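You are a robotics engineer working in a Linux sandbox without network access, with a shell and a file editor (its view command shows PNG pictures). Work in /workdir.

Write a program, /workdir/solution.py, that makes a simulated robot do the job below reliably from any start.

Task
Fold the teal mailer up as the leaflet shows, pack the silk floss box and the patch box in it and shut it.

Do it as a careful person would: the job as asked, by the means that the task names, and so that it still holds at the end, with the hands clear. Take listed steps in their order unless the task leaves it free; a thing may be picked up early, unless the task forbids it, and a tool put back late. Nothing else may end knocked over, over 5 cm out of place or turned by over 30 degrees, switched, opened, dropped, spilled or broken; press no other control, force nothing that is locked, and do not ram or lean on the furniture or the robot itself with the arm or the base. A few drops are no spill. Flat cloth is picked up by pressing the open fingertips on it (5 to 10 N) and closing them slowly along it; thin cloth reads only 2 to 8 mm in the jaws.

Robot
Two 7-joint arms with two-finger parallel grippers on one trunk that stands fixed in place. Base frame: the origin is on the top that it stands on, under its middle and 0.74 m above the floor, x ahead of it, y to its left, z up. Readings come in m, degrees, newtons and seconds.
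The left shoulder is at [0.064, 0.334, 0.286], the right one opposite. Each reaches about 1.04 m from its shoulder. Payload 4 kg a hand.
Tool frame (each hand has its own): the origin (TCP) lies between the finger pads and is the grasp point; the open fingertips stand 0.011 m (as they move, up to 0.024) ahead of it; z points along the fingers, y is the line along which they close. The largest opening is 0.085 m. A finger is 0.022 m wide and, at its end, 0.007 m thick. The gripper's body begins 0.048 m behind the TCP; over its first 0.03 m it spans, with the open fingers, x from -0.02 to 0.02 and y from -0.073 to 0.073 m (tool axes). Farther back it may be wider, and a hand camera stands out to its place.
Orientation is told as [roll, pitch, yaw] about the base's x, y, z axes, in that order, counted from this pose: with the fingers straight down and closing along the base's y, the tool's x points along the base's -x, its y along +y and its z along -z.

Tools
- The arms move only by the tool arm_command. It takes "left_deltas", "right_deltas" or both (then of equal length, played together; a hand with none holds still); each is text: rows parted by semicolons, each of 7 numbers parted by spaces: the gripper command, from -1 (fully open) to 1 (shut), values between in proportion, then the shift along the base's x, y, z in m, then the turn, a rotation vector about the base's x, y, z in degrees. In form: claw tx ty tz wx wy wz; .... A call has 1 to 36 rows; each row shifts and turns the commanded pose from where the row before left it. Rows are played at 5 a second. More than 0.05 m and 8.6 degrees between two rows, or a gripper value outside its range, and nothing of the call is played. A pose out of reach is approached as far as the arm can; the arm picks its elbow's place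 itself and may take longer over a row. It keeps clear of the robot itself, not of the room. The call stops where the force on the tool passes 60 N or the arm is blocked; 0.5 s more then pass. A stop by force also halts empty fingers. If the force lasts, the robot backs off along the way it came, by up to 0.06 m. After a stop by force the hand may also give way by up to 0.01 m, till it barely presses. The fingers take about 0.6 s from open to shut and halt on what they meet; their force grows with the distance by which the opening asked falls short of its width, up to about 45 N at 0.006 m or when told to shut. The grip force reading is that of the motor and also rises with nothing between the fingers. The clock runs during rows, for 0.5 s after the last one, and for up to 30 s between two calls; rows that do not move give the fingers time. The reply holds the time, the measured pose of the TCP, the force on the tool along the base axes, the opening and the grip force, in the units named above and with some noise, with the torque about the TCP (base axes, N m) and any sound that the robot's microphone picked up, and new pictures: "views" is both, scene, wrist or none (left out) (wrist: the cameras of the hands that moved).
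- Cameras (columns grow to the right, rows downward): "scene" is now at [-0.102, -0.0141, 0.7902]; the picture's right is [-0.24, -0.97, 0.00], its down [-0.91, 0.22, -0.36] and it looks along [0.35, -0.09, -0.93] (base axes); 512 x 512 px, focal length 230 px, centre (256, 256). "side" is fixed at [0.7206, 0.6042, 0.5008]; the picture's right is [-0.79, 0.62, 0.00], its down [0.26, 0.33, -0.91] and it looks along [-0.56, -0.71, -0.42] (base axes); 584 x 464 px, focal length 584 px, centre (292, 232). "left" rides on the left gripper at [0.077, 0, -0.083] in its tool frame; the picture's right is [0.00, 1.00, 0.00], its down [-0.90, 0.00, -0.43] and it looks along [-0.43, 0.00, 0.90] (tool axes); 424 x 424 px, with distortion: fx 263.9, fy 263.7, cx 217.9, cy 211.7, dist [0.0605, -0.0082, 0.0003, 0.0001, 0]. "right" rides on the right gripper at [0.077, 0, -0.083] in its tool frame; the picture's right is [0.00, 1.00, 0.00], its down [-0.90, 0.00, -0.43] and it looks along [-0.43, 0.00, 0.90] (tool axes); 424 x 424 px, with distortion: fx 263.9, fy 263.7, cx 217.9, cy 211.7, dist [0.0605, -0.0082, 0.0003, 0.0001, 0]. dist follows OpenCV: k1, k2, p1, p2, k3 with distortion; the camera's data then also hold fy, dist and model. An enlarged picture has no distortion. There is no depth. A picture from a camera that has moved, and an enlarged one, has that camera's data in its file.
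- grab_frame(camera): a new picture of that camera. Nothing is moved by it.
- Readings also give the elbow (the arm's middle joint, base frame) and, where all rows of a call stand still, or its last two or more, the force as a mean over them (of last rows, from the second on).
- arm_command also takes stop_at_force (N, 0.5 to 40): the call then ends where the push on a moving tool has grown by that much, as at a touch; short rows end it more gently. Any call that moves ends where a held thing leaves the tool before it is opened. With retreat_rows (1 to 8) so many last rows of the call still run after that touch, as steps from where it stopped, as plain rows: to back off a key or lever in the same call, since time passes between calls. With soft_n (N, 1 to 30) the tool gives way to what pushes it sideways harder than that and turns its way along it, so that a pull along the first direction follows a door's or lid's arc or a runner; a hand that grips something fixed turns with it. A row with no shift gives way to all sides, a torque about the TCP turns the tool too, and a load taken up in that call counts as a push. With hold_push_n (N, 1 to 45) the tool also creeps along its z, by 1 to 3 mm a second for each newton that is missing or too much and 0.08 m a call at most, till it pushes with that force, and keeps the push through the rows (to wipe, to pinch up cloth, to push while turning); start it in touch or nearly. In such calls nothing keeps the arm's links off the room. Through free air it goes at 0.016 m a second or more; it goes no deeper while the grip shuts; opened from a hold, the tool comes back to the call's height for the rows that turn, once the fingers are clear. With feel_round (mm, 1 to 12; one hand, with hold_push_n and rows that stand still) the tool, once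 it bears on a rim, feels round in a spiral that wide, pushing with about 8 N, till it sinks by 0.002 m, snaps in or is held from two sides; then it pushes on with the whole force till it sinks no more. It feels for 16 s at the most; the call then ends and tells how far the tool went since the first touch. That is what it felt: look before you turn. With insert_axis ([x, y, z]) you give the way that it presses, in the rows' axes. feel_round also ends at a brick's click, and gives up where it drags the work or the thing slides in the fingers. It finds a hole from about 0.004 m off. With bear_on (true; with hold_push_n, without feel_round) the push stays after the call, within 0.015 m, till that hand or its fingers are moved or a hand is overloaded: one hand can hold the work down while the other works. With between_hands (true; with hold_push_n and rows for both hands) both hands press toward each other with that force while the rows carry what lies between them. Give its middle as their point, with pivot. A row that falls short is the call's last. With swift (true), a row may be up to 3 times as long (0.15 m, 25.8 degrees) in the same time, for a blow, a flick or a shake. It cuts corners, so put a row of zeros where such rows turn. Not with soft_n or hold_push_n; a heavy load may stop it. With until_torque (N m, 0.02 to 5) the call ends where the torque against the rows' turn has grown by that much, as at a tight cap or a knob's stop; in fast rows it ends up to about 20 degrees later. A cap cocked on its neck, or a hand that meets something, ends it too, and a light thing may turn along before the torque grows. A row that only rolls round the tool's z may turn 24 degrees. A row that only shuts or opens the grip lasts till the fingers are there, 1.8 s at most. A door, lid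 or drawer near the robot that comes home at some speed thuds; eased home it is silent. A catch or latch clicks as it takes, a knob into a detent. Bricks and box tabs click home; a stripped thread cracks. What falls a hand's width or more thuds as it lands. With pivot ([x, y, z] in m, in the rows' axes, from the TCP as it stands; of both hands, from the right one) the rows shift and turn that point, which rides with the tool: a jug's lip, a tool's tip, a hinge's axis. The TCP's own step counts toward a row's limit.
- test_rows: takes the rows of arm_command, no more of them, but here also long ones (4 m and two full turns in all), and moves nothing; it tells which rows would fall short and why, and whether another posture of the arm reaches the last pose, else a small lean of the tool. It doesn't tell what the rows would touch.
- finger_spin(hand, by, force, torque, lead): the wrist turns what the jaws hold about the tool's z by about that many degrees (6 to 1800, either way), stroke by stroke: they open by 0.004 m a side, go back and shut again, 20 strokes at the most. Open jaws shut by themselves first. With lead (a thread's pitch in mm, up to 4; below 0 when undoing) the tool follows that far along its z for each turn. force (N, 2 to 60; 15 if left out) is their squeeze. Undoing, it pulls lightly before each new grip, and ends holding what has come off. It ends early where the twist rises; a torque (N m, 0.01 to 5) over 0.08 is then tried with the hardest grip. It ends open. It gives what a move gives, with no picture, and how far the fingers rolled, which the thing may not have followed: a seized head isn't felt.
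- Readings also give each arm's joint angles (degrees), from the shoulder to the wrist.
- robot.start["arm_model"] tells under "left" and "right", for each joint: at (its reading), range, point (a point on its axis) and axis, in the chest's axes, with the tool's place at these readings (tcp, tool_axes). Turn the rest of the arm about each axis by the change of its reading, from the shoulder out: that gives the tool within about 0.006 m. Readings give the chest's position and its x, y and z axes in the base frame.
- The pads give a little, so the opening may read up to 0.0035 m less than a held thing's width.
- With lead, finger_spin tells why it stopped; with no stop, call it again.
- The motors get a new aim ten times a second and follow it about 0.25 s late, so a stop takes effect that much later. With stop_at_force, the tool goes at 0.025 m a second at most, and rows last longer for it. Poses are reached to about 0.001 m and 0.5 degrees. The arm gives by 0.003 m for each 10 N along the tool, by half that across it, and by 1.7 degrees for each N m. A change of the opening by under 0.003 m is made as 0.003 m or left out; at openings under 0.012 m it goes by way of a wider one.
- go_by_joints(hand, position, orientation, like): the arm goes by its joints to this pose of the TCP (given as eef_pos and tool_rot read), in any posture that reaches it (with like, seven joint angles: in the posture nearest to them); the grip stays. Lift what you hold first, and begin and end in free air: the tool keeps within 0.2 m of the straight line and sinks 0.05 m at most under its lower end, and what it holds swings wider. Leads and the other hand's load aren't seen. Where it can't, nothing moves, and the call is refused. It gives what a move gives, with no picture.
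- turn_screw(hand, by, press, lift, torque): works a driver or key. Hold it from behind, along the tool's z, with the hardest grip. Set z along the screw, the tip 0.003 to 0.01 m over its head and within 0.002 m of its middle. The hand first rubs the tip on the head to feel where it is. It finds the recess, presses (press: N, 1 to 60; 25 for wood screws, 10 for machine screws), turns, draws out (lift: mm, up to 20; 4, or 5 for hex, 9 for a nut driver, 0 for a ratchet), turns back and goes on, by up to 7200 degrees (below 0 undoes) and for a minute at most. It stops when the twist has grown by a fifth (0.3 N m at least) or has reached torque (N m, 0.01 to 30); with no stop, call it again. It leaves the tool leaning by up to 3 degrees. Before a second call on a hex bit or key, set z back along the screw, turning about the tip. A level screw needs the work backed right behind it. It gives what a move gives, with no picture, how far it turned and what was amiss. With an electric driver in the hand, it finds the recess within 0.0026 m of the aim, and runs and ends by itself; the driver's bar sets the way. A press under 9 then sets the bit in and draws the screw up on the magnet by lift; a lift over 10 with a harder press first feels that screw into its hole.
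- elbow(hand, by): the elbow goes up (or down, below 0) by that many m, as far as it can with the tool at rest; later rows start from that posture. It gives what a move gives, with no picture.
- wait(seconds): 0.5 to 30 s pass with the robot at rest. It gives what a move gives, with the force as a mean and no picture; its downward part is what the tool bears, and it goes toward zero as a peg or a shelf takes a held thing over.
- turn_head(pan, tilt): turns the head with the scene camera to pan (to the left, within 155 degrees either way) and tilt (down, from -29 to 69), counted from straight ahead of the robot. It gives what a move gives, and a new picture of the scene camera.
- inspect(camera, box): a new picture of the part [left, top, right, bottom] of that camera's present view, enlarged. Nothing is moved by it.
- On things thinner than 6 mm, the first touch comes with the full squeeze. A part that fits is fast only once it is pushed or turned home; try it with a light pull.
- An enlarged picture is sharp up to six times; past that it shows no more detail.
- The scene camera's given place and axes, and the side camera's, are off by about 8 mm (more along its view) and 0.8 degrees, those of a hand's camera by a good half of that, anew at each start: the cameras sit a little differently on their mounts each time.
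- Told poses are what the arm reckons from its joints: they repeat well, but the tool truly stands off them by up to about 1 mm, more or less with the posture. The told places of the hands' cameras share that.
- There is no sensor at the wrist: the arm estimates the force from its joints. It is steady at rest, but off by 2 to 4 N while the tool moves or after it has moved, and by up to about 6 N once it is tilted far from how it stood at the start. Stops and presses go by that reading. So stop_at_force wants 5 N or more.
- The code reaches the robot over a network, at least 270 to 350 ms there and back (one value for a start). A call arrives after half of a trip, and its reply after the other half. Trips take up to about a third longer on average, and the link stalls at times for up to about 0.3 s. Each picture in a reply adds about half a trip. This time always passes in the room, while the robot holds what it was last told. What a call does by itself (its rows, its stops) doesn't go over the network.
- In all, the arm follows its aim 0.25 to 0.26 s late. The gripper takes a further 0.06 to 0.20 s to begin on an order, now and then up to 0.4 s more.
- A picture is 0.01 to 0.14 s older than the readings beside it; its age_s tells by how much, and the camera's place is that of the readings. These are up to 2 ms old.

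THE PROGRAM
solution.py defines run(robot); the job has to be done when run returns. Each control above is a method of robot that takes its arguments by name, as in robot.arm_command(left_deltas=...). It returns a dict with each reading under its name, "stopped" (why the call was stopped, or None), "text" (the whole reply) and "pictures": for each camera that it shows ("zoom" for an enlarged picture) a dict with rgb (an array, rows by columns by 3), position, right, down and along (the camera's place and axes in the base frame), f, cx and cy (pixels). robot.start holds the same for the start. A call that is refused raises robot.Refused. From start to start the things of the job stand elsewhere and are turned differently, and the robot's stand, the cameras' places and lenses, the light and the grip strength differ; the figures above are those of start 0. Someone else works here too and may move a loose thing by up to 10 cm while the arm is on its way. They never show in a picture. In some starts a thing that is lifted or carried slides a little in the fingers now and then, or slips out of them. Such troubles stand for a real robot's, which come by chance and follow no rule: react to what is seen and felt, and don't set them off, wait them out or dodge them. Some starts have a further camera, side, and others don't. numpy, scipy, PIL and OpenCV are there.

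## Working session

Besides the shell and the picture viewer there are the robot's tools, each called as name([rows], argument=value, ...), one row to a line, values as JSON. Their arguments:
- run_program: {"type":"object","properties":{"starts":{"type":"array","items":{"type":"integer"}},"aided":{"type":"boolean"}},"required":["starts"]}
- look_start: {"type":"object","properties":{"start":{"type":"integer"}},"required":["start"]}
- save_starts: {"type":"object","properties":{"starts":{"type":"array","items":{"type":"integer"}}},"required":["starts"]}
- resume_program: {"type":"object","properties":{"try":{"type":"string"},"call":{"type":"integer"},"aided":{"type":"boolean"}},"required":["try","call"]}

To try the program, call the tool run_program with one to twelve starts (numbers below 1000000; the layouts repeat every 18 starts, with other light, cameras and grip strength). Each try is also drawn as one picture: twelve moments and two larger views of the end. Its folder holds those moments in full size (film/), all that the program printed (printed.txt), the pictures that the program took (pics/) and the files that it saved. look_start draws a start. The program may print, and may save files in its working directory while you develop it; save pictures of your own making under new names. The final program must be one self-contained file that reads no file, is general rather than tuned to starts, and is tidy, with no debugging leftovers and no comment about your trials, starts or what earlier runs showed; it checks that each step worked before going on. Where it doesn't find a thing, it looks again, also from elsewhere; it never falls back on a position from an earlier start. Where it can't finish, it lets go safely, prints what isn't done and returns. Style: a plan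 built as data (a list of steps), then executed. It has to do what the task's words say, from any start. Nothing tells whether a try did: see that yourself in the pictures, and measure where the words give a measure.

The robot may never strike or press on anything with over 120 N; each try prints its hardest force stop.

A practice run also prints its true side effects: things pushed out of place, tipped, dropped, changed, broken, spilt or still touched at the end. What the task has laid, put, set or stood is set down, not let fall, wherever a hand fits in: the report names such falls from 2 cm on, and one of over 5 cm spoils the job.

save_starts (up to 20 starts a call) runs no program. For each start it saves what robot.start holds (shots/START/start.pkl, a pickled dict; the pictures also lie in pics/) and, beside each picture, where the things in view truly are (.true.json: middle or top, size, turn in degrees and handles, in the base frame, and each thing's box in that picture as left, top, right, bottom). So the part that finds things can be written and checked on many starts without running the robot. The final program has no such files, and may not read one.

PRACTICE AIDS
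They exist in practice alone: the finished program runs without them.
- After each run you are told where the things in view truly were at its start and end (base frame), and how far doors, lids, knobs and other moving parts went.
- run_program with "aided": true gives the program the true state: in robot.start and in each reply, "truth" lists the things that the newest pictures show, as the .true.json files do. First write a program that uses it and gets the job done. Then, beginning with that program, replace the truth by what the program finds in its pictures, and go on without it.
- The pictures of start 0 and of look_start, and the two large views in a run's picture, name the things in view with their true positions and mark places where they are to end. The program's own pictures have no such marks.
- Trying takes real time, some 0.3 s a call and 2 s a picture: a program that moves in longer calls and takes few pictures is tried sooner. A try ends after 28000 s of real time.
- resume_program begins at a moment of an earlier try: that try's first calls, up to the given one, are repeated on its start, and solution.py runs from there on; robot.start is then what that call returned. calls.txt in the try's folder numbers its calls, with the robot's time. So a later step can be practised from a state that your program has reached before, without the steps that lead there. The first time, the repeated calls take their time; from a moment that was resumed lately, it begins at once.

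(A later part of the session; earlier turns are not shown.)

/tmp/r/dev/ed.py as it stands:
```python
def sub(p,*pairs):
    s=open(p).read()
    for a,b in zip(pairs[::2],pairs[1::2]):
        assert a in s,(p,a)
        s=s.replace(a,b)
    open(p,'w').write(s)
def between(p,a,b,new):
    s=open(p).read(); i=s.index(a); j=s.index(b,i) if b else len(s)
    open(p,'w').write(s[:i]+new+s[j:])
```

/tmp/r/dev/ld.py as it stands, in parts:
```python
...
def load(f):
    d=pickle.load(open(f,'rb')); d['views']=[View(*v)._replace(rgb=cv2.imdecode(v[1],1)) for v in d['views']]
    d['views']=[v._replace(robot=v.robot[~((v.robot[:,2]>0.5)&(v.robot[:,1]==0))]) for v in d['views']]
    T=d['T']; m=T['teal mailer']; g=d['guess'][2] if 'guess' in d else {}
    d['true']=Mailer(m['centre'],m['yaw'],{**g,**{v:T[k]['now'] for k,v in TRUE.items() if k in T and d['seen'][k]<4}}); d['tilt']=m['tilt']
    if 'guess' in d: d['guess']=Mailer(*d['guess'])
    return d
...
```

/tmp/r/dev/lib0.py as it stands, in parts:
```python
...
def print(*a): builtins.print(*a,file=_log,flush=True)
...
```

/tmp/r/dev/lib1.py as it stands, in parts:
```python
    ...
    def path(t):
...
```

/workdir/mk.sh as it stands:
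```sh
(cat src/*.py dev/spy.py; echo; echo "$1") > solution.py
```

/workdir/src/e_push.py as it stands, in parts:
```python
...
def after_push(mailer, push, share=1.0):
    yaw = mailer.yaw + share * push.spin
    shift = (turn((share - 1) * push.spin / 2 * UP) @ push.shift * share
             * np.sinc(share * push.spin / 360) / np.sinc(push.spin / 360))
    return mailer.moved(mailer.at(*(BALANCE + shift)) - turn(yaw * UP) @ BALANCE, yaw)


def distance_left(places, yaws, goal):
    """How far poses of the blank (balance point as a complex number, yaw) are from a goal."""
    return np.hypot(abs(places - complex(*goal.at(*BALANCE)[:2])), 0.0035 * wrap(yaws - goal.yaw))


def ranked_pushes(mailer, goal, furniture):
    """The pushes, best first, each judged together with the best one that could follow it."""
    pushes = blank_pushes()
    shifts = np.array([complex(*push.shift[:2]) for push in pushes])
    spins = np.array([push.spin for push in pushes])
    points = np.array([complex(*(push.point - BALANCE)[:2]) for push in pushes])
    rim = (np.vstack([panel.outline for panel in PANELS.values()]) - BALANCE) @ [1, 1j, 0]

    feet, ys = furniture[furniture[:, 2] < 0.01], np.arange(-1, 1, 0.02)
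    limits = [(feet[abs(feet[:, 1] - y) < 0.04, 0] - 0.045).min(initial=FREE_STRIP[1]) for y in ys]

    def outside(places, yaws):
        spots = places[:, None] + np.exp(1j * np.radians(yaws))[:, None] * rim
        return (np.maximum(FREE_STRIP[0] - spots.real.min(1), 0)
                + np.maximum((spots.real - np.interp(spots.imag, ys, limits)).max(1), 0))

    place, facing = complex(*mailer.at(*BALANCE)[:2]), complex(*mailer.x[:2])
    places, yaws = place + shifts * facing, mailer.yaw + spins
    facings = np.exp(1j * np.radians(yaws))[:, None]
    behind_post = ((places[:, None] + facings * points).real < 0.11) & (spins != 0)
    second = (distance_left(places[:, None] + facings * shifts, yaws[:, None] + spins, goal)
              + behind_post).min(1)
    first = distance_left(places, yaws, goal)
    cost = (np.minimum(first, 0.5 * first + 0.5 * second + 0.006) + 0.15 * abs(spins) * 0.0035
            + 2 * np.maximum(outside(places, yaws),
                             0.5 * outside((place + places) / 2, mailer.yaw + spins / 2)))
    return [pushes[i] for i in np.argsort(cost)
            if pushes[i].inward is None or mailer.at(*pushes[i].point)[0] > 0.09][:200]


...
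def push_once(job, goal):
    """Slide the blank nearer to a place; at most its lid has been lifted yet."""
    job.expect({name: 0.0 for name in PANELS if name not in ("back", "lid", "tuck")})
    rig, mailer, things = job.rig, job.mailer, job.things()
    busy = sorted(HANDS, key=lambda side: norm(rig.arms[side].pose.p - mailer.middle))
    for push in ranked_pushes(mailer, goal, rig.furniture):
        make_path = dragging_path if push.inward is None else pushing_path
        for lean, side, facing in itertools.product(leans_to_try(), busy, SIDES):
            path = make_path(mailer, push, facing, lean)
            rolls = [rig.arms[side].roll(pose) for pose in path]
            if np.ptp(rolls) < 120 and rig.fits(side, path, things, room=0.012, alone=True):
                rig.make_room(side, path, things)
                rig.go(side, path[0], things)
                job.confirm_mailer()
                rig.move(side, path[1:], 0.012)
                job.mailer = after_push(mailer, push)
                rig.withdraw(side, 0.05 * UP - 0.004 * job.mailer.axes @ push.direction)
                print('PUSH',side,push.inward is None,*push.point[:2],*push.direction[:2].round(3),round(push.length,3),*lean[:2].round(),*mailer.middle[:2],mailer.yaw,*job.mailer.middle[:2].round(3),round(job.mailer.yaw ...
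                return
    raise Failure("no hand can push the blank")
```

resume_program(try="103_start117", call=152, aided=true)

```text
start 117: the program ran to its end; ended at 903 s after 195 calls; force stops 0; side effects: none; picture: runs/104_start117/film.png
truly, at the start (base frame, m): teal mailer middle [0.107, 0.148, 0.002], turned -175.0 degrees; silk floss box middle [0.166, -0.272, 0.008], turned -117.0 degrees; teal mailer inside top [0.107, 0.144, 0.003], turned -175.0 degrees; patch box middle [0.184, 0.39, 0.008], turned -107.0 degrees; teal mailer left lid wing middle [0.211, 0.006, 0.002], turned to 0.0 degrees (shut 90.0, open 0.0); teal mailer left inner wall middle [0.281, 0.162, 0.002], turned to -0.0 degrees (shut 90.0, open 0.0); teal mailer left back ear middle [0.213, 0.082, 0.002], turned to 0.0 degrees (shut 90.0, open 0.0); teal mailer left wall top middle [0.25, 0.159, 0.002], turned to -0.0 degrees (shut 90.0, open 0.0); teal mailer left outer wall middle [0.219, 0.157, 0.002], turned to -0.0 degrees (shut 90.0, open 0.0); teal mailer lid middle [0.119, -0.002, 0.002], turned to -0.0 degrees (shut 90.0, open 0.0); teal mailer back wall middle [0.113, 0.072, 0.002], turned to -0.0 degrees (shut 90.0, open 0.0); teal mailer tuck flap middle [0.125, -0.072, 0.002], turned to -0.0 degrees (shut 90.0, open 0.0); teal mailer left front ear middle [0.201, 0.23, 0.002], turned to -0.0 degrees (shut 90.0, open 0.0)
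truly, at the end (base frame, m): teal mailer middle [0.15, 0.025, 0.002], turned 107.0 degrees; silk floss box middle [0.18, 0.559, 0.008], turned -116.0 degrees; teal mailer inside top [0.146, 0.024, 0.003], turned 107.0 degrees; patch box middle [0.184, 0.39, 0.008], turned -107.0 degrees; teal mailer left lid wing middle [0.121, -0.081, 0.104], turned to 0.5 degrees (shut 90.0, open 0.0); teal mailer tuck flap middle [0.097, 0.009, 0.173], turned to 24.6 degrees (shut 90.0, open 0.0); teal mailer right lid wing middle [0.067, 0.096, 0.104], turned to 0.2 degrees (shut 90.0, open 0.0); teal mailer right front ear middle [0.173, 0.137, 0.028], turned to -12.0 degrees (shut 90.0, open 0.0); teal mailer left front ear middle [0.227, -0.057, 0.028], turned to 2.4 degrees (shut 90.0, open 0.0); teal mailer left inner wall middle [0.201, -0.142, 0.003], turned to 1.1 degrees (shut 90.0, open 0.0); teal mailer lid middle [0.094, 0.008, 0.104], turned to 0.4 degrees (shut 90.0, open 0.0); teal mailer front wall middle [0.199, 0.04, 0.03], turned to 83.3 degrees (shut 90.0, open 0.0); teal mailer left wall top middle [0.192, -0.113, 0.002], turned to 1.1 degrees (shut 90.0, open 0.0); teal mailer left back ear middle [0.144, -0.06, 0.031], turned to 90.0 degrees (shut 90.0, open 0.0); teal mailer left outer wall middle [0.183, -0.082, 0.002], turned to -0.0 degrees (shut 90.0, open 0.0); teal mailer right outer wall middle [0.117, 0.132, 0.002], turned to -0.0 degrees (shut 90.0, open 0.0)
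truly, parts that move: teal mailer left lid wing turns from 90 (shut) to 0 (open) degrees: 0 at the start, 0 to 0.5 on the way, 0.5 at the end; teal mailer left inner wall turns from 90 (shut) to 0 (open) degrees: -0 at the start, -0 to 1.2 on the way, 1.1 at the end; teal mailer left back ear turns from 90 (shut) to 0 (open) degrees: 0 at the start, -27.8 to 172 on the way, 90 at the end; teal mailer left wall top turns from 90 (shut) to 0 (open) degrees: -0 at the start, -0 to 3.5 on the way, 1.1 at the end; teal mailer left outer wall turns from 90 (shut) to 0 (open) degrees: -0 at the start, -6.3 to 1.5 on the way, -0 at the end; teal mailer lid turns from 90 (shut) to 0 (open) degrees: -0 at the start, -0 to 8.8 on the way, 0.4 at the end; teal mailer back wall turns from 90 (shut) to 0 (open) degrees: -0 at the start, -0.1 to 148 on the way, 83.5 at the end; teal mailer tuck flap turns from 90 (shut) to 0 (open) degrees: -0 at the start, -0 to 59.8 on the way, 24.6 at the end
```

```bash
cd /workdir && grep -v ELBOW runs/104_start117/log.txt | cut -c1-230 | head -50; cat runs/104_start117/printed.txt | tail
```

```text
   fits silk floss box []
   box 1 s 1 None
   box 2 s 3 (array([0.176, 0.569, 0.008]), (array([-4.1,  9.7,  0. ]), np.float64(8.0), 0))
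   box 3 p 1 (array([0.164, 0.398, 0.008]), (array([-19.9,   7.5,   0. ]), np.float64(1.3), 0))
== lift the front wall 12
hold right [-0.0959  0.0016  0.0052] [-0.24  0.37 -0.9 ] [-0.9 -0.5  0. ] work [-0.062  -0.1265  0.03  ] [ 0.  0. -1.]
[19 458s] peak: front=65 back=87 tuck=28 be+=-13? be-=-13 | [0.188, 0.027, 0.003] 122 1 lag [-0.  -0.4 -0.3] gap 0.0000
[26 468s] done: front=16 back=71 lid=27 tuck=18 be+=32 w+=17 o+=-16 t+=10 i+=12 be-=6 w-=5 o-=-12 i-=10 | [0.18 0.03] 122 err [-7.9  3.5] 0.1 front-14 lid+26 tuck-10 o+-16 w++17 be-+19 o--12 i-+10 
== crease the front wall 26
hold right [-0.0815  0.0383  0.0076] [-0.41  0.14 -0.9 ] [-0.8 -0.6  0.3] work [-0.035  -0.1247  0.046 ] [-0.42 -0.27 -0.87]
PLACE 5 [0.1801 0.0305] 122 (array([0.175 , 0.0287]), 120, 'err [-11.    4.7] -0.0 front-14 back-14 lid+26 tuck-10 be++45 o+-16 w++17 be-+19 o--12 i-+10')
PLACE 6 [0.1702 0.0305] 120 (array([0.17  , 0.0345]), 120, 'err [-16.   10.5] -0.2 front-14 back-14 lid+26 tuck-10 be++45 w++17 be-+19 o--12 i-+10')
trouble with the step 'crease the front wall': the mailer has been moved
[36 494s] done: front=16 back=70 lid=26 tuck=17 be+=33 w+=18 o+=-14 t+=8 i+=9 be-=4 w-=14 o-=-10 i-=6 | [0.178 0.028] 121 err [-8.3  4. ] 0.5 front-15 lid+25 tuck-11 o+-14 w++18 be-+17 o--10 i-+6 w-+13 
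== crease the front wall 36
draw left 0 0.039
   UNTWIST left [-52.   2. -48. 114. -30.  85. -29.] [ -4.  -0.   0. 115. -31.  86. -29.] [-29.   1. -24. 114. -30.  86. -29.] [0.0003 0.0005 0.0002] [-0.3 -0.2  0.2]
hold right [-0.1019  0.0301  0.0085] [-0.5   0.28 -0.82] [-0.8 -0.6  0.3] work [-0.035  -0.1251  0.046 ] [-0.43 -0.25 -0.87]
PLACE 9 [0.1856 0.0287] 120 (array([0.1805, 0.035 ]), 118, 'err [-11.5   4. ] -0.6 front-16 lid+15 tuck-19 be++41 o+-16 w+-6 fe--6 be-+11 o--9 i-+9 w-+17')
PLACE 10 [0.1757 0.0386] 120 (array([0.1739, 0.0399]), 118, 'err [-18.1   8.9] -1.1 front-16 lid+15 tuck-19 be++41 w+-6 fe--6 be-+11 o--9 i-+9 w-+17')
trouble with the step 'crease the front wall': the mailer has been moved
[58 550s] done: front=13 back=84 lid=10 tuck=24 fe+=5 be+=24 w+=10 o+=-15 t+=6 i+=14 w-=24 o-=-11 i-=13 | [0.182 0.034] 119 err [-9.8  3.3] -0.1 front-17 lid+9 o+-15 w++10 be-+9 o--11 i-+13 w-+24 
== crease the front wall 58
draw left 0 0.059
hold right [-0.1019  0.0296  0.0094] [-0.56  0.14 -0.82] [-0.7 -0.5  0.4] work [-0.035 -0.125  0.046] [-0.43 -0.25 -0.87]
   RAISED left [0.3097 0.2152 0.6045] [0.322, 0.2419, 0.6031]
[78 618s] peak: front=146 back=88 tuck=28 fe+=-14 be+=-13? fe-=-15 be-=-13 | [0.195, 0.025, 0.002] 122  lag [ 0.1 -7.4 10.1] gap 0.0000
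[87 635s] done: front=87 back=86 lid=5 tuck=29 be+=24 w+=5 o+=-16 t+=6 i+=15 fe-=-21 be-=-11 w-=24 o-=-9 i-=13 | [0.187 0.03 ] 122 err [-8.   4.9] 0.2 fe++9 o+-16 fe--9 o--9 i-+13 w-+24 
== fold a back ear in 87
hold left [ 0.1128 -0.0045  0.0067] [-0.31  0.   -0.95] [ 0.8  0.5 -0.3] work [-0.1225  0.1124  0.0681] [-0.63  0.33 -0.71]
PLACE 14 [0.187  0.0299] 122 (array([0.1825, 0.0316]), 123, 'err [-12.5   6.6] 1.2 fe++9 be++37 o+-16 t++6 i++15 fe--9 o--9 i-+13 w-+24')
[95 662s] peak: front=83 back=67 tuck=28? fe+=-12 be+=-13 fe-=-12 be-=172 | [0.196, 0.027, 0.002] 123  lag [-0.5  0.5 -0.2] gap 0.0000
[103 673s] done: front=89 back=59 lid=11 tuck=29 be+=-8 w+=7 o+=-13 t+=5 i+=14 fe-=-21 be-=83 w-=8 o-=-12 t-=8 i-=16 | [0.191 0.032] 123 err [-5.4  4.9] 0.1 front+6 lid+10 fe++10 o+-13 w++7 fe--9 be--7 o--12 t-+7 i-+15 w-+7 
== fold a front ear in 103
hold left [ 0.12   -0.0019  0.005 ] [ 0.    0.17 -0.98] [ 0.5 -0.8 -0.1] work [-0.1324 -0.0813  0.0671] [ 0.  0. -1.]
   RAISED left [0.1054 0.1543 0.6655] [0.1551, 0.167, 0.662]
PLACE 16 [0.1906 0.0319] 123 (array([0.187, 0.034]), 123, 'err [-9.  7.] 0.3 front+6 back-9 lid+10 fe++10 be++6 o+-13 i++14 w++7 fe--9 be--7')
[112 702s] peak: front=112 back=70 tuck=28? fe+=-12 be+=-13 be-=90 | [0.18, 0.019, 0.002] 115  lag [-0.4  0.1  0.5] gap 0.0000
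[120 715s] done: front=89 back=67 tuck=32 fe+=5 be+=-6 w+=5 o+=-12 i+=16 fe-=33 be-=86 w-=8 o-=-11 t-=4 i-=7 | [0.173 0.021] 113 err [-5.4  4.3] 0.2 front+6 fe++17 o+-12 fe-+31 o--10 i-+6 w-+7 
== fold a front ear in 120
draw left 0 0.008
hold left [0.1281 0.01   0.0082] [-0.44  0.   -0.9 ] [ 0.8  0.5 -0.4] work [-0.1389 -0.0727  0.0666] [ 0.  0. -1.]
PLACE 19 [0.1808 0.0255] 120 (array([0.1763, 0.0257]), 121, 'err [-11.7   4.7] 1.3 fe++11 be++14 o+-15 i++15 fe--6 be--10 o--11 i-+6 w-+22')
[139 771s] peak: front=101 back=86 tuck=28? fe+=-12 be+=-13 fe-=2 be-=90 | [0.157, 0.034, 0.002] 111  lag [-0.7  0.5 -0.6] gap 0.0000
[147 782s] done: front=91 back=97 lid=-20 tuck=40 w+=5 o+=-14 t+=5 i+=9 be-=85 o-=-14 i-=16 | [0.144 0.032] 107 err [-9.3  3.7] 0.1 front+8 lid-21 tuck+13 fe++9 o+-14 o--14 i-+15 
== fold a front ear in 147
draw left 0 0.025
draw left 0 0.045
PLACE 22 [0.1713 0.0208] 120 (array([0.1679, 0.0222]), 121, 'err [-11.1   5.2] 0.7 back+12 lid-19 tuck+10 fe++11 be++10 o+-14 w+-8 be--8 o--12 i-+13')
hold left [0.1281 0.01   0.0082] [-0.44  0.   -0.9 ] [ 0.8  0.5 -0.4] work [-0.1389 -0.0725  0.0668] [ 0.  0. -1.]
```

```bash
cd /workdir && cat > dev/errs.py <<'P'
import pickle,sys
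e=pickle.load(open('runs/%s/err.pkl'%sys.argv[1],'rb'))
print('RANGE[4]={'+','.join('%r:np.array(%r)'%(k,[round(float(x),5) for x in v]) for k,v in e.items())+'}')
P
python3 dev/errs.py 103_start117; sh mk.sh "RANGE[:3]=[7,12,-1]; $(python3 dev/errs.py 103_start117)"
```

```text
RANGE[4]={'scene':np.array([0.00202, -0.00695, 0.00601, -0.64194, -0.20474, -0.54674]),'left':np.array([-0.00358, 0.00053, 0.00699, 0.34477, -0.71203, 0.0904]),'right':np.array([-0.00112, -0.00288, 0.00206, -0.04767, 0.05285, 0.25204])}
```

resume_program(try="103_start117", call=152, aided=true)

```text
start 117: the program ran to its end; ended at 652 s after 104 calls; force stops 0; side effects: none; picture: runs/105_start117/film.png
truly, at the start (base frame, m): teal mailer middle [0.107, 0.148, 0.002], turned -175.0 degrees; silk floss box middle [0.166, -0.272, 0.008], turned -117.0 degrees; teal mailer inside top [0.107, 0.144, 0.003], turned -175.0 degrees; patch box middle [0.184, 0.39, 0.008], turned -107.0 degrees; teal mailer left lid wing middle [0.211, 0.006, 0.002], turned to 0.0 degrees (shut 90.0, open 0.0); teal mailer left inner wall middle [0.281, 0.162, 0.002], turned to -0.0 degrees (shut 90.0, open 0.0); teal mailer left back ear middle [0.213, 0.082, 0.002], turned to 0.0 degrees (shut 90.0, open 0.0); teal mailer left wall top middle [0.25, 0.159, 0.002], turned to -0.0 degrees (shut 90.0, open 0.0); teal mailer left outer wall middle [0.219, 0.157, 0.002], turned to -0.0 degrees (shut 90.0, open 0.0); teal mailer lid middle [0.119, -0.002, 0.002], turned to -0.0 degrees (shut 90.0, open 0.0); teal mailer back wall middle [0.113, 0.072, 0.002], turned to -0.0 degrees (shut 90.0, open 0.0); teal mailer tuck flap middle [0.125, -0.072, 0.002], turned to -0.0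 degrees (shut 90.0, open 0.0); teal mailer left front ear middle [0.201, 0.23, 0.002], turned to -0.0 degrees (shut 90.0, open 0.0)
truly, at the end (base frame, m): teal mailer middle [0.186, -0.031, 0.002], turned 60.0 degrees; silk floss box middle [0.18, 0.559, 0.008], turned -116.0 degrees; teal mailer inside top [0.183, -0.029, 0.003], turned 60.0 degrees; patch box middle [0.184, 0.39, 0.008], turned -107.0 degrees; teal mailer right lid wing middle [0.172, 0.083, 0.102], turned to 0.3 degrees (shut 90.0, open 0.0); teal mailer tuck flap middle [0.124, 0.005, 0.171], turned to 27.3 degrees (shut 90.0, open 0.0); teal mailer left front ear middle [0.179, -0.121, 0.034], turned to 86.2 degrees (shut 90.0, open 0.0); teal mailer left lid wing middle [0.08, -0.077, 0.102], turned to 1.1 degrees (shut 90.0, open 0.0); teal mailer lid middle [0.126, 0.003, 0.102], turned to 1.3 degrees (shut 90.0, open 0.0); teal mailer front wall middle [0.237, -0.061, 0.027], turned to 66.7 degrees (shut 90.0, open 0.0); teal mailer right back ear middle [0.198, 0.056, 0.032], turned to 85.5 degrees (shut 90.0, open 0.0); teal mailer right inner wall middle [0.274, 0.12, 0.003], turned to -0.0 degrees (shut 90.0, open 0.0); teal mailer right front ear middle [0.261, 0.019, 0.034], turned to 87.5 degrees (shut 90.0, open 0.0); teal mailer right wall top middle [0.258, 0.093, 0.002], turned to 0.9 degrees (shut 90.0, open 0.0); teal mailer left back ear middle [0.116, -0.085, 0.032], turned to 86.4 degrees (shut 90.0, open 0.0); teal mailer right outer wall middle [0.242, 0.066, 0.002], turned to 0.5 degrees (shut 90.0, open 0.0)
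truly, parts that move: teal mailer left lid wing turns from 90 (shut) to 0 (open) degrees: 0 at the start, 0 to 1.1 on the way, 1.1 at the end; teal mailer left inner wall turns from 90 (shut) to 0 (open) degrees: -0 at the start, -0 to 0.8 on the way, 0.7 at the end; teal mailer left back ear turns from 90 (shut) to 0 (open) degrees: 0 at the start, -13.2 to 166.7 on the way, 86.4 at the end; teal mailer left wall top turns from 90 (shut) to 0 (open) degrees: -0 at the start, -0 to 1.2 on the way, 1.2 at the end; teal mailer left outer wall turns from 90 (shut) to 0 (open) degrees: -0 at the start, -2 to 2.9 on the way, -0 at the end; teal mailer lid turns from 90 (shut) to 0 (open) degrees: -0 at the start, -0 to 1.6 on the way, 1.3 at the end; teal mailer back wall turns from 90 (shut) to 0 (open) degrees: -0 at the start, -0 to 92.9 on the way, 77.2 at the end; teal mailer tuck flap turns from 90 (shut) to 0 (open) degrees: -0 at the start, -0 to 28.6 on the way, 27.3 at the end
```

```bash
cd /workdir && grep -v ELBOW runs/105_start117/log.txt | cut -c1-230 | head -40
```

```text
   fits silk floss box []
   box 1 s 1 None
   box 2 s 3 (array([0.182, 0.566, 0.008]), (array([2.2, 7.3, 0. ]), np.float64(4.1), 0))
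   box 3 p 1 (array([0.186, 0.392, 0.008]), (array([1.5, 2.2, 0. ]), np.float64(1.4), 0))
== crease the front wall 12
hold right [-0.0819  0.0376  0.0093] [-0.56  0.14 -0.82] [ 0.7  0.5 -0.4] work [-0.035  -0.1221  0.0465] [-0.43 -0.26 -0.87]
[20 461s] peak: front=147 back=87 tuck=28 fe+=-27 be+=-13? fe-=-27 be-=-13 | [0.189, 0.028, 0.002] 122  lag [ 0.5 -4.4  7.3] gap 0.0000
[29 478s] done: front=84 back=86 tuck=27 fe+=-19 be+=-13 fe-=-20 be-=-12 | [0.188 0.028] 122 err [-1.2  0.4] -0.4  
== fold a back ear in 29
hold left [ 0.1127 -0.0045  0.0067] [-0.31  0.   -0.95] [ 0.8  0.5 -0.3] work [-0.1211  0.113   0.0684] [-0.62  0.34 -0.71]
[37 502s] peak: front=83 back=78 tuck=28? fe+=-19 be+=-13 fe-=-19 be-=167 | [0.189, 0.028, 0.002] 122  lag [ 0.2  0.5 -0.9] gap 0.0000
[45 513s] done: front=84 back=77 tuck=29 fe+=-19 be+=-15 fe-=-19 be-=87 | [0.188 0.029] 122 err [-1.2  0.7] -0.4  
== fold a front ear in 45
hold left [0.1281 0.01   0.0082] [-0.44  0.   -0.9 ] [ 0.8  0.5 -0.4] work [-0.1322 -0.0862  0.0642] [ 0.  0. -1.]
[53 537s] peak: front=70 back=76 tuck=28? fe+=-19 be+=-13 fe-=166 be-=86 | [0.187, 0.028, 0.002] 121  lag [-0.   0.5 -0.5] gap 0.0000
[61 549s] done: front=70 back=77 tuck=29 fe+=-19 be+=-17 fe-=89 be-=88 | [0.186 0.028] 121 err [-0.9  0.4] -0.0  
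== fold a back ear in 61
draw left 0 0.037
hold right [-0.1354 -0.0114  0.0072] [-0.44  0.   -0.9 ] [-0.4 -0.9  0.2] work [0.1206 0.1115 0.071 ] [-0.61 -0.35 -0.71]
[80 599s] peak: front=70 back=78 tuck=27? fe+=-16 be+=165 fe-=86 be-=86 | [0.186, -0.031, 0.002] 60  lag [-0.1 -0.2  0. ] gap 0.0000
[88 612s] done: front=70 back=78 tuck=29 fe+=-15 be+=87 fe-=88 be-=87 | [ 0.185 -0.03 ] 60 err [-0.8  1.5] -0.1  
== fold a front ear in 88
hold right [-0.1354  0.0036  0.0072] [-0.44  0.   -0.9 ] [-0.5 -0.9  0.2] work [ 0.1328 -0.0952  0.0549] [ 0.  0. -1.]
[96 637s] peak: front=67 back=77 tuck=27? fe+=170 be+=86 fe-=86 be-=86 | [0.186, -0.031, 0.002] 60  lag [ 0.3  0.2 -0.3] gap 0.0000
[104 650s] done: front=65 back=78 tuck=28 fe+=89 be+=87 fe-=88 be-=87 | [ 0.185 -0.03 ] 60 err [-1.3  1. ] -0.0  
the mailer is folded, packed and shut
```

```bash
cd /workdir && grep -n "def right_front_wall" -B28 -A22 src/*.py | cut -d- -f3- | cut -c1-130; cat src/l_job.py; cat dev/rnd.py
```

```text
        if can_follow(rig, side, [above] + path):
            print('draw',side,slant,round(min(mailer_room(job,m) for m in route),3)) #DBG
            rig.make_room(side, path, job.things())
            rig.go(side, above, job.things())
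            job.confirm_mailer()
            job.unsure |= {name for name, box in job.boxes.items()
                           if job.mailer.surrounds(box.middle, -0.08)} - job.packed
            rig.move(side, [before, path[0], path[0], path[0]])
            rig.move(side, [shifted(pose, 0.005 * UP) for pose in path] + path[-1:], 0.015)
            rig.withdraw(side, after.p - path[-1].p, after.gap)
            rig.withdraw(side, -0.05 * after.R[:, 2])
            job.mailer = route[-1]
            return
    raise NoRoom("no hand can draw the mailer to its place")


def bring_to(job, place, slack):
    """Draw the mailer to a place by its lid, or push it toward there while the lid lies flat."""
    for allowed in (slack, 0.016, 0.016):
        if not job.mailer.is_at(place, allowed):
            (draw_to if job.mailer.folds["back"] > 40 else push_once)(job, place)
            job.look()


def right_back_wall(job):
    draw_to(job, job.mailer)


src/f_carry.py:75:def right_front_wall(job):
    """Pinching the front wall in an upright hand stands it up straight."""
    rig, mailer = job.rig, job.mailer
    leaning = mailer.on("front", 0, -HALF_WIDTH - 0.04)
    for side, facing in itertools.product(HANDS, SIDES):
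        R = attitude(facing * mailer.x, 4 * mailer.y)
        around = tip_at(flat(leaning) + 0.022 * UP, R, 0.045)
        shut = tip_at(mailer.at(0, -HALF_WIDTH, 0.02), R)
        above = shifted(around, 0.06 * UP)
        if rig.fits(side, [above, around, shut], alone=True):
            rig.go(side, above, job.things())
            job.confirm_mailer()
            rig.move(side, [around])
            rig.move(side, [shut] * 4)
            rig.withdraw(side, LEVEL, 0.035)
            rig.withdraw(side, 0.06 * UP)
            job.expect({"front": 88})
            return
    raise NoRoom("no hand can reach the front wall")


# ---------------------------------------------------------------- keeping track of the work

class Job:
    """The robot, and what it knows of the mailer and the boxes."""

    def __init__(self, robot):
        self.rig = Rig(robot)
        self.eyes = Eyes(self.rig)
        self.mailer, self.boxes = None, {}
        self.unsure = set()         # boxes that were handled since they were last seen
        self.packed = set()         # boxes that were last seen in their place in the mailer

    def things(self, without=None):
        loose = [box for name, box in self.boxes.items() if name not in self.packed | {without}]
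        return joined(*([self.mailer.spheres()] if self.mailer else []), *map(box_spheres, loose))

    def fill_level(self, without=None):
        return CARD + sum(BOX_SIZES[name][2] for name in self.packed - {without})

    def expect(self, folds):
        self.mailer = self.mailer.folded(folds)

    def send_hands(self, where):
        for side in sorted(HANDS, key=lambda side: -self.rig.arms[side].pose.p[2]):
            self.rig.go(side, getattr(self.rig.arms[side], where), self.things())

    def mailer_views(self, cameras=CAMERAS):
        corners = np.vstack(list(self.mailer.outlines().values()))
        around = np.vstack([corners + 0.03 * way for way in (X, -X, Y, -Y, UP)])
        return [self.eyes.snapshot(camera, around) for camera in cameras]

    def search_views(self):
        """Ever more pictures of the table, from ever more places."""
        yield [self.eyes.snapshot(camera) for camera in CAMERAS]
        for where in ("parked", "watching"):
            self.send_hands(where)
            yield [self.eyes.snapshot(camera) for camera in CAMERAS]
        for side, arm in self.rig.arms.items():
            for x, y, aim in ((0.3, 0.55, 0.45), (0.12, 0.7, 0.45), (0.2, 0.7, 0.75)):
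                eye = np.array([x, arm.sign * y, 0.36])
                self.rig.go(side, looking(eye, [0.13, arm.sign * aim, 0], X), self.things())
                yield [self.eyes.snapshot(side)]

    def find_blank(self):
        for views in itertools.islice(self.search_views(), 3):
            self.mailer = find_place(views[:1], search_mailer(views[0], Mailer(0.15 * X, 0)))
            if self.mailer:
                return views
        raise Failure("the mailer is nowhere to be seen")

    def calibration_views(self):
        """The blank, seen by each hand from two sides with the camera turned far round."""
        rig, views, target = self.rig, [], self.mailer.at(*BALANCE)
        for side, arm in rig.arms.items():
            for x, y, z, roll in ((0.30, -0.12, 0.34, -110), (0.24, 0.04, 0.38, 110)):
                eye = np.array([x, 0.7 * target[1] + arm.sign * y, z])
                poses = (looking(eye, target, heading(arm.sign * (45 + share * roll)))
                         for share in (1, 0.8, 0.6, 0.4))
                for pose in poses:
                    if rig.fits(side, [pose], room=0.03, alone=True):
                        rig.go(side, pose, self.things())
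                        views += self.mailer_views([side])
                        break
            rig.go(side, arm.watching, self.things())
        return views + self.mailer_views()

    def survey(self):
        """Find table, blank and boxes, and learn from the blank how the cameras truly sit."""
        for side, arm in self.rig.arms.items():
            x, y, z = arm.pose.p
            self.rig.move(side, [arm.pose._replace(p=np.array([min(x, 0.32), y, max(z, 0.33)]))])
        self.send_hands("parked")
        overviews = self.find_blank()
        self.note_table(overviews[0])
        self.mailer, self.eyes.errors = calibrate(self.calibration_views(), self.mailer)
        overviews = [corrected(view, self.eyes.errors[view.camera]) for view in overviews]
        self.note_table(overviews[0])
        for name in BOX_SIZES:
            self.find_box(name, overviews)

    def note_table(self, view):
        self.rig.table_outline, standing_ahead = find_table(view)
        self.rig.furniture = joined(UNSEEN, standing_ahead)

    def seek_mailer(self):
        """Look over the whole table for a mailer that is not where it was expected."""
        view = self.eyes.snapshot("scene")
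        guess = search_mailer(view, self.mailer)
        self.mailer = find_place([view], guess, self.boxes.values()) or self.mailer

    def look(self):
        """Bring the hands away and see where the mailer stands and how it is folded."""
        for least in (0.935, 0.92, 0.9, 0.88):
            self.send_hands("watching")
            views, guess = self.mailer_views(), self.mailer
            self.mailer = track_mailer(views, guess, self.boxes.values(), least) or guess
            if self.mailer is guess:
                self.seek_mailer()
            elif self.mailer.is_at(guess, 0.07):
                break
        else:
            raise Failure("the mailer is not to be seen standing on the table")
        for name in sorted(self.unsure):
            self.find_box(name, views)

    def confirm_mailer(self):
        """Just before it is touched, see that the mailer still is where the hands expect it."""
        aside = max(HANDS, key=lambda side: norm(self.rig.arms[side].pose.p - self.mailer.middle))
        views = self.mailer_views(["scene", aside])
        seen = find_place(views, self.mailer, self.boxes.values(), least=0.7)
        if not (seen and seen.is_at(self.mailer, 0.007)):
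            self.seek_mailer()
            raise Failure("the mailer has been moved")

    def find_box(self, name, views):
        self.unsure.add(name)
        for views in itertools.chain([views], self.search_views()):
            box = spot_box(name, views, self.mailer, self.fill_level(without=name),
                           self.rig.over_table)
            if box:
                self.boxes[name] = box
                self.unsure.discard(name)
                self.packed.discard(name)
                if is_snug(box, self.mailer, self.fill_level()):
                    self.packed.add(name)
                return
        raise Failure(f"the {name} is nowhere to be seen")

    def look_at_held(self, name, side, expected):
        """How far a box has slid along itself in the fingers; None if it sits badly there."""
        seen, overlap = fit_box(name, [self.eyes.snapshot(side)], expected, [0])
        slip = (seen.middle - expected.middle) @ expected.axes[:, 0]
        return slip if overlap > 0.6 and abs(slip) < 0.012 else None

    def look_closely(self, name, side):
        self.find_box(name, [self.eyes.snapshot(side)])


from dry import *
import io,contextlib
def case(seed):
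    r=np.random.default_rng(seed); n=int(r.integers(18)); job=Dry(n); rig=job.rig
    fixed=joined(*(np.c_[[flat(a.shoulder)],[0.05]] for a in rig.arms.values()),np.array([[0,0,0,0.052]]))
    feet=rig.furniture[rig.furniture[:,2]<0.01]
    while True:
        m=Mailer([r.uniform(0.06,0.22),r.uniform(-0.27,0.27),0],r.uniform(-180,180))
        cloud=joined(*(placed_spheres(PANEL_SPHERES[k],*m.placings[k]) for k in PANELS))
        if clearance(cloud,joined(fixed,feet))>-0.004 and cloud[:,0].min()>-0.08 and cloud[:,0].max()<0.385 and min(rig.over_table(p) for p in cloud[::20])>-0.06: break
    sides=r.permutation([1,-1]); boxes={}
    for (name,size),s in zip(BOX_SIZES.items(),sides):
        for i in range(5000):
            b=Box(np.array([r.uniform(0.03,0.27),m.middle[1]+(s if i<3000 else -s)*r.uniform(0.19,0.55),0.008]),turn(r.uniform(-180,180)*UP),size)
            if clearance(box_spheres(b),joined(cloud,fixed,*map(box_spheres,boxes.values())))>0.008 and min(rig.over_table(p) for p in box_corners(b))>0.005: break
        boxes[name]=b
    job.mailer,job.boxes=m,boxes
    return n,job
def go(seed,verbose=False):
    n,job=case(seed); out=io.StringIO(); t=time.time()
    head='%d lay %d mailer %s %.0f boxes %s'%(seed,n,job.mailer.middle[:2].round(2),job.mailer.yaw,[(*b.middle[:2].round(2).tolist(),round(azimuth_of(b.axes[:,0]))) for b in job.boxes.values()])
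    with contextlib.redirect_stdout(sys.stdout if verbose else out):
        try:
            job.look(); place=choose_place(job); plan=make_plan(place)
            for step in plan[:3]: carry_out(job,step); job.m.width=0
            rep=job.report()
            job.mailer=plan[-1].places[0].folded(LEANED)
            for step in plan[-3:-1]: carry_out(job,step); job.m.width=0
            res='ok'
        except Failure as e: res='FAILED %s'%e; rep=None
    L=out.getvalue().split('\n')
    odd=[l[:130] for l in L if l.startswith(('trouble','slide'))]
    print(head,res,'pushes',sum(l.startswith('PUSH') for l in L),'carries',sum(l.startswith('box') for l in L),rep,job.report(),'%.0fs'%(time.time()-t),*['\n     '+l for l in odd[:4]],flush=True)
_slide=S.slide
def slide(job,name,side,path):
    _slide(job,name,side,path); b=job.boxes[name]; job.boxes[name]=b._replace(middle=b.middle+0.9*flat(path[-1].p-path[-2].p))
S.slide=slide
if __name__=='__main__':
    if len(sys.argv)==2: go(int(sys.argv[1]),True)
    else:
        for seed in range(*map(int,sys.argv[1:])): go(seed)
```

```bash
cd /workdir && cat v/rnd2.txt | grep -c ' ok '; grep -v ' ok ' v/rnd2.txt | cut -c1-220 | head -20; awk '{for(i=1;i<=NF;i++) if($i=="pushes") print $(i+1)}' v/rnd2.txt | sort -n | uniq -c | tr '\n' ';'; echo; python3 dev/rnd.py 83 2>&1 | grep -v '^==' | cut -c1-170 | head -24; nproc
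```

```text
199
83 lay 13 mailer [ 0.21 -0.17] 81 boxes [(0.11, 0.07, -90), (0.2, -0.44, -86)] FAILED it did not work in 24 tries pushes 24 carries 1 None {'slack': ((4.0), 'right', 46, (0.216, -0.002, 0.074)), 'room': (-0.001, 'left', 
     slide right [-0.37  0.37 -0.85] [-0.1 -0.9 -0.4] [ 0.0852 -0.4245  0.0245] [ 0.0766 -0.4737  0.008 ] 
     slide left [-0.53  0.   -0.85] [ 0.8  0.3 -0.5] [0.157  0.3795 0.0213] [0.204  0.3966 0.008 ]
     slide left [-0.53  0.   -0.85] [ 0.8  0.5 -0.5] [0.1508 0.3734 0.023 ] [0.1978 0.3905 0.008 ]
     slide left [-0.53  0.   -0.85] [ 0.8  0.4 -0.5] [0.1592 0.3713 0.0228] [0.2062 0.3542 0.008 ]
     slide right [-0.53  0.   -0.85] [ 0.8 -0.4 -0.5] [ 0.1407 -0.3848  0.0222] [ 0.1877 -0.4019  0.008 ]
     slide right [-0.53  0.   -0.85] [ 0.6 -0.7 -0.4] [ 0.1413 -0.3743  0.0242] [ 0.1796 -0.4064  0.008 ]
     slide right [-0.37  0.37 -0.85] [ 0.3 -0.8 -0.5] [ 0.1193 -0.418   0.0221] [ 0.1693 -0.418   0.008 ]
     slide left [-0.24 -0.24 -0.94] [ 0.3  0.9 -0.3] [ 0.1013 -0.2255  0.0193] [ 0.1396 -0.1934  0.008 ]
     slide left [-0.37 -0.37 -0.85] [-0.   0.9 -0.4] [0.0816 0.4266 0.0243] [0.1199 0.4587 0.008 ]
     slide left [-0.37 -0.37 -0.85] [ 0.9 -0.1 -0.4] [ 0.1588 -0.3415  0.0245] [ 0.2088 -0.3415  0.008 ]
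     slide right [-0.37  0.37 -0.85] [ 0.4 -0.8 -0.5] [ 0.0958 -0.4261  0.0215] [ 0.1208 -0.4694  0.008 ]
      8 0;     34 1;     37 2;     61 3;     42 4;      3 5;      3 7;      7 8;      3 9;      1 10;      1 24;
box silk floss box left [ 0.    0.21 -0.98] [-0.21  0.   -0.98] [0.1555 0.5601 0.0078]
PUSH left False 0.1227 -0.068 -0.818 -0.575 0.17 0.0 0.0 0.21036802904450913 -0.17382293022936218 81.09474902551233 0.185 -0.267 45
PUSH left False 0.183 0.0424 -0.147 -0.989 0.17 0.0 0.0 0.18474446221081045 -0.2666222463663205 44.69610444221607 0.162 -0.336 9
PUSH left True 0.0 0.055 0.0 1.0 0.114 0.0 0.0 0.16240474117441744 -0.3357844061197906 8.548693088171376 0.151 -0.257 9
PUSH left False 0.183 0.0424 0.058 -0.998 0.05 0.0 0.0 0.15051275097907196 -0.25667321494437084 8.548693088171376 0.147 -0.273 -2
PUSH left True 0.0 0.055 0.259 0.966 0.05 0.0 0.0 0.1465275219105259 -0.2730291763398834 -2.0304333183413235 0.157 -0.24 -2
PUSH right False 0.03 0.2455 0.776 -0.631 0.03 0.0 0.0 0.1567783084644484 -0.23956394998436742 -2.0304333183413235 0.155 -0.256 -7
PUSH left True 0.0 0.055 -0.259 0.966 0.014 0.0 0.0 0.1554709093932154 -0.25560264964646123 -7.455110954232964 0.154 -0.246 -7
PUSH left True 0.0 0.055 0.259 -0.966 0.014 0.0 0.0 0.15415788028216512 -0.24568922669807783 -7.455110954232964 0.155 -0.256 -7
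PUSH left True 0.0 0.055 -0.259 0.966 0.014 0.0 0.0 0.15547090939321537 -0.25560264964646123 -7.455110954232964 0.154 -0.246 -7
PUSH left True 0.0 0.055 0.259 -0.966 0.014 0.0 0.0 0.1541578802821651 -0.24568922669807783 -7.455110954232964 0.155 -0.256 -7
PUSH left True 0.0 0.055 -0.259 0.966 0.014 0.0 0.0 0.15547090939321534 -0.25560264964646123 -7.455110954232964 0.154 -0.246 -7
PUSH left True 0.0 0.055 0.259 -0.966 0.014 0.0 0.0 0.15415788028216507 -0.24568922669807783 -7.455110954232964 0.155 -0.256 -7
PUSH left True 0.0 0.055 -0.259 0.966 0.014 0.0 0.0 0.1554709093932153 -0.25560264964646123 -7.455110954232964 0.154 -0.246 -7
PUSH left True 0.0 0.055 0.259 -0.966 0.014 0.0 0.0 0.15415788028216504 -0.24568922669807783 -7.455110954232964 0.155 -0.256 -7
PUSH left True 0.0 0.055 -0.259 0.966 0.014 0.0 0.0 0.15547090939321528 -0.25560264964646123 -7.455110954232964 0.154 -0.246 -7
PUSH left True 0.0 0.055 0.259 -0.966 0.014 0.0 0.0 0.154157880282165 -0.24568922669807783 -7.455110954232964 0.155 -0.256 -7
PUSH left True 0.0 0.055 -0.259 0.966 0.014 0.0 0.0 0.15547090939321526 -0.25560264964646123 -7.455110954232964 0.154 -0.246 -7
PUSH left True 0.0 0.055 0.259 -0.966 0.014 0.0 0.0 0.15415788028216498 -0.24568922669807783 -7.455110954232964 0.155 -0.256 -7
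PUSH left True 0.0 0.055 -0.259 0.966 0.014 0.0 0.0 0.15547090939321523 -0.25560264964646123 -7.455110954232964 0.154 -0.246 -7
PUSH left True 0.0 0.055 0.259 -0.966 0.014 0.0 0.0 0.15415788028216496 -0.24568922669807783 -7.455110954232964 0.155 -0.256 -7
PUSH left True 0.0 0.055 -0.259 0.966 0.014 0.0 0.0 0.1554709093932152 -0.25560264964646123 -7.455110954232964 0.154 -0.246 -7
PUSH left True 0.0 0.055 0.259 -0.966 0.014 0.0 0.0 0.15415788028216493 -0.24568922669807783 -7.455110954232964 0.155 -0.256 -7
PUSH left True 0.0 0.055 -0.259 0.966 0.014 0.0 0.0 0.15547090939321517 -0.25560264964646123 -7.455110954232964 0.154 -0.246 -7
2
```

```bash
cd /workdir && python3 - <<'P'
import sys; sys.path.insert(0,'dev')
from ed import *
sub('src/e_push.py','''def ranked_pushes(mailer, goal, furniture):
    """The pushes, best first, each judged together with the best one that could follow it."""''','''def ranked_pushes(mailer, goal, furniture, trail):
    """The pushes, best first, each judged together with the best one that could follow it.

    Going back to a pose of the trail counts against a push, unless the goal is near there."""''',
'''    cost = (np.minimum(first, 0.5 * first + 0.5 * second + 0.006) + 0.15 * abs(spins) * 0.0035
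''','''    returns = sum(distance_left(places, yaws, pose) < 0.025 for pose in trail) * (first > 0.04)
    cost = (np.minimum(first, 0.5 * first + 0.5 * second + 0.006) + 0.15 * abs(spins) * 0.0035
            + 0.03 * returns
''','ranked_pushes(mailer, goal, rig.furniture):','ranked_pushes(mailer, goal, rig.furniture, job.trail):',
'''                job.mailer = after_push(mailer, push)
''','''                job.trail.append(mailer)
                job.mailer = after_push(mailer, push)
''')
sub('src/l_job.py','''        self.unsure = set()         #''','''        self.trail = []             # poses from which the blank was pushed on
        self.unsure = set()         #''')
P
sh mk.sh ""; cat dev/dry.py | head -60; python3 dev/rnd.py 83 2>&1 | grep -v '^==' | cut -c1-170 | head -24
```

```text
import sys,time; sys.path.insert(0,'.'); sys.path.insert(0,'dev')
import solution as S, builtins
from solution import *
print=S.print=builtins.print
from mock import Mock,audit
Mock.elbow=lambda s,**k: dict(s.r)
Rig.follow=lambda s,side,route: s.move(side,route,0.048)
Mock.wait=lambda s,seconds: dict(s.r)
class Dry(S._Job):
    def __init__(s,n,mailer=None):
        s.m=Mock(n); s.robot=S.SPY[0]=Spy(s.m); s.rig=Rig(s.robot); s.unsure=set(); s.packed=set(); s.note_table(view_of('scene',s.m.start['pictures']['scene'],joined(POST[POST[:,2]<0.5],*(a.spheres(a.pose) for a in s.rig.arms.values())))); s.mailer=mailer or s.robot.mailer(); s.report=audit(s,s.m,vars(S))
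        s.boxes={n:true_box(n,99) for n in BOX_SIZES if true_box(n,99)}
    def look(s): s.send_hands('watching'); s.packed={n for n,b in s.boxes.items() if is_snug(b,s.mailer,0.019) and s.mailer.folds['tuck']>40}
    def look_at_held(s,*a): return 0.0
    def confirm_mailer(s): pass
    def look_closely(s,name,side): s.m.width=s.boxes[name].size[1]-0.001
S.dbg=lambda *a:None
def dry(n=9,first=None,last=None,s=None,mailer=None,setup=None):
    job=Dry(n,mailer)
    if setup: setup(job)
    job.look()
    for step in make_plan(BLANK_PLACES[s<0] if s else choose_place(job))[first:last]:
        t=time.time(); carry_out(job,step); job.m.width=0; print('   %.1fs'%(time.time()-t),job.report())
    return job
box silk floss box left [ 0.    0.21 -0.98] [-0.21  0.   -0.98] [0.1555 0.5601 0.0078]
Traceback (most recent call last):
  File "/workdir/dev/rnd.py", line 39, in <module>
    if len(sys.argv)==2: go(int(sys.argv[1]),True)
                         ~~^^^^^^^^^^^^^^^^^^^^^^^
  File "/workdir/dev/rnd.py", line 25, in go
    for step in plan[:3]: carry_out(job,step); job.m.width=0
                          ~~~~~~~~~^^^^^^^^^^
  File "/workdir/solution.py", line 2371, in carry_out
    step.action(job)
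    ~~~~~~~~~~~^^^^^
  File "/workdir/solution.py", line 1222, in push_once
    for push in ranked_pushes(mailer, goal, rig.furniture, job.trail):
                                                           ^^^^^^^^^
AttributeError: 'Dry' object has no attribute 'trail'
```

```bash
cd /workdir && sed -i 's/s.unsure=set(); s.packed=set(); s.note_table/s.trail=[]; s.unsure=set(); s.packed=set(); s.note_table/' dev/dry.py && python3 dev/rnd.py 83 2>&1 | grep -v '^==' | cut -c1-170 | head -30
```

```text
box silk floss box left [ 0.    0.21 -0.98] [-0.21  0.   -0.98] [0.1555 0.5601 0.0078]
PUSH left False 0.1227 -0.068 -0.818 -0.575 0.17 0.0 0.0 0.21036802904450913 -0.17382293022936218 81.09474902551233 0.185 -0.267 45
PUSH left False 0.183 0.0424 -0.147 -0.989 0.17 0.0 0.0 0.18474446221081045 -0.2666222463663205 44.69610444221607 0.162 -0.336 9
PUSH left True 0.0 0.055 0.0 1.0 0.114 0.0 0.0 0.16240474117441744 -0.3357844061197906 8.548693088171376 0.151 -0.257 9
PUSH left False 0.183 0.0424 0.058 -0.998 0.05 0.0 0.0 0.15051275097907196 -0.25667321494437084 8.548693088171376 0.147 -0.273 -2
PUSH left True 0.0 0.055 0.259 0.966 0.05 0.0 0.0 0.1465275219105259 -0.2730291763398834 -2.0304333183413235 0.157 -0.24 -2
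PUSH right False 0.03 0.2455 0.776 -0.631 0.03 0.0 0.0 0.1567783084644484 -0.23956394998436742 -2.0304333183413235 0.155 -0.256 -7
PUSH left True 0.0 0.055 0.259 -0.966 0.014 0.0 0.0 0.1554709093932154 -0.25560264964646123 -7.455110954232964 0.157 -0.266 -7
PUSH left True 0.0 0.055 0.0 1.0 0.079 0.0 0.0 0.15678393850426564 -0.2655160725948446 -7.455110954232964 0.164 -0.211 -7
PUSH left False 0.03 -0.1035 -0.493 0.87 0.08 18.0 0.0 0.16392015513117417 -0.21098099753068214 -7.455110954232964 0.148 -0.134 -13
PUSH right False -0.067 0.215 0.968 0.252 0.08 0.0 0.0 0.14831438571963557 -0.13437042649647044 -13.179321466345044 0.16 -0.139 -30
PUSH left False 0.183 0.0424 -0.147 -0.989 0.03 0.0 0.0 0.16017208446621073 -0.13911027434702736 -30.396572296668012 0.147 -0.142 -37
box silk floss box left [-0.21  0.   -0.98] [-0.02  0.03 -1.  ] [ 0.2017 -0.0813  0.0245]
box patch box right [-0.03  0.37 -0.93] [-0.28  0.24 -0.93] [0.189  0.1695 0.0096]
box patch box right [-0.16  0.14 -0.98] [ 0.08 -0.14 -0.99] [ 0.1823 -0.0477  0.0303]
83 lay 13 mailer [ 0.21 -0.17] 81 boxes [(0.11, 0.07, -90), (0.2, -0.44, -86)] ok pushes 0 carries 0 {'slack': ((4.0), 'right', 46, (0.216, -0.002, 0.074)), 'room': (-0.0
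```

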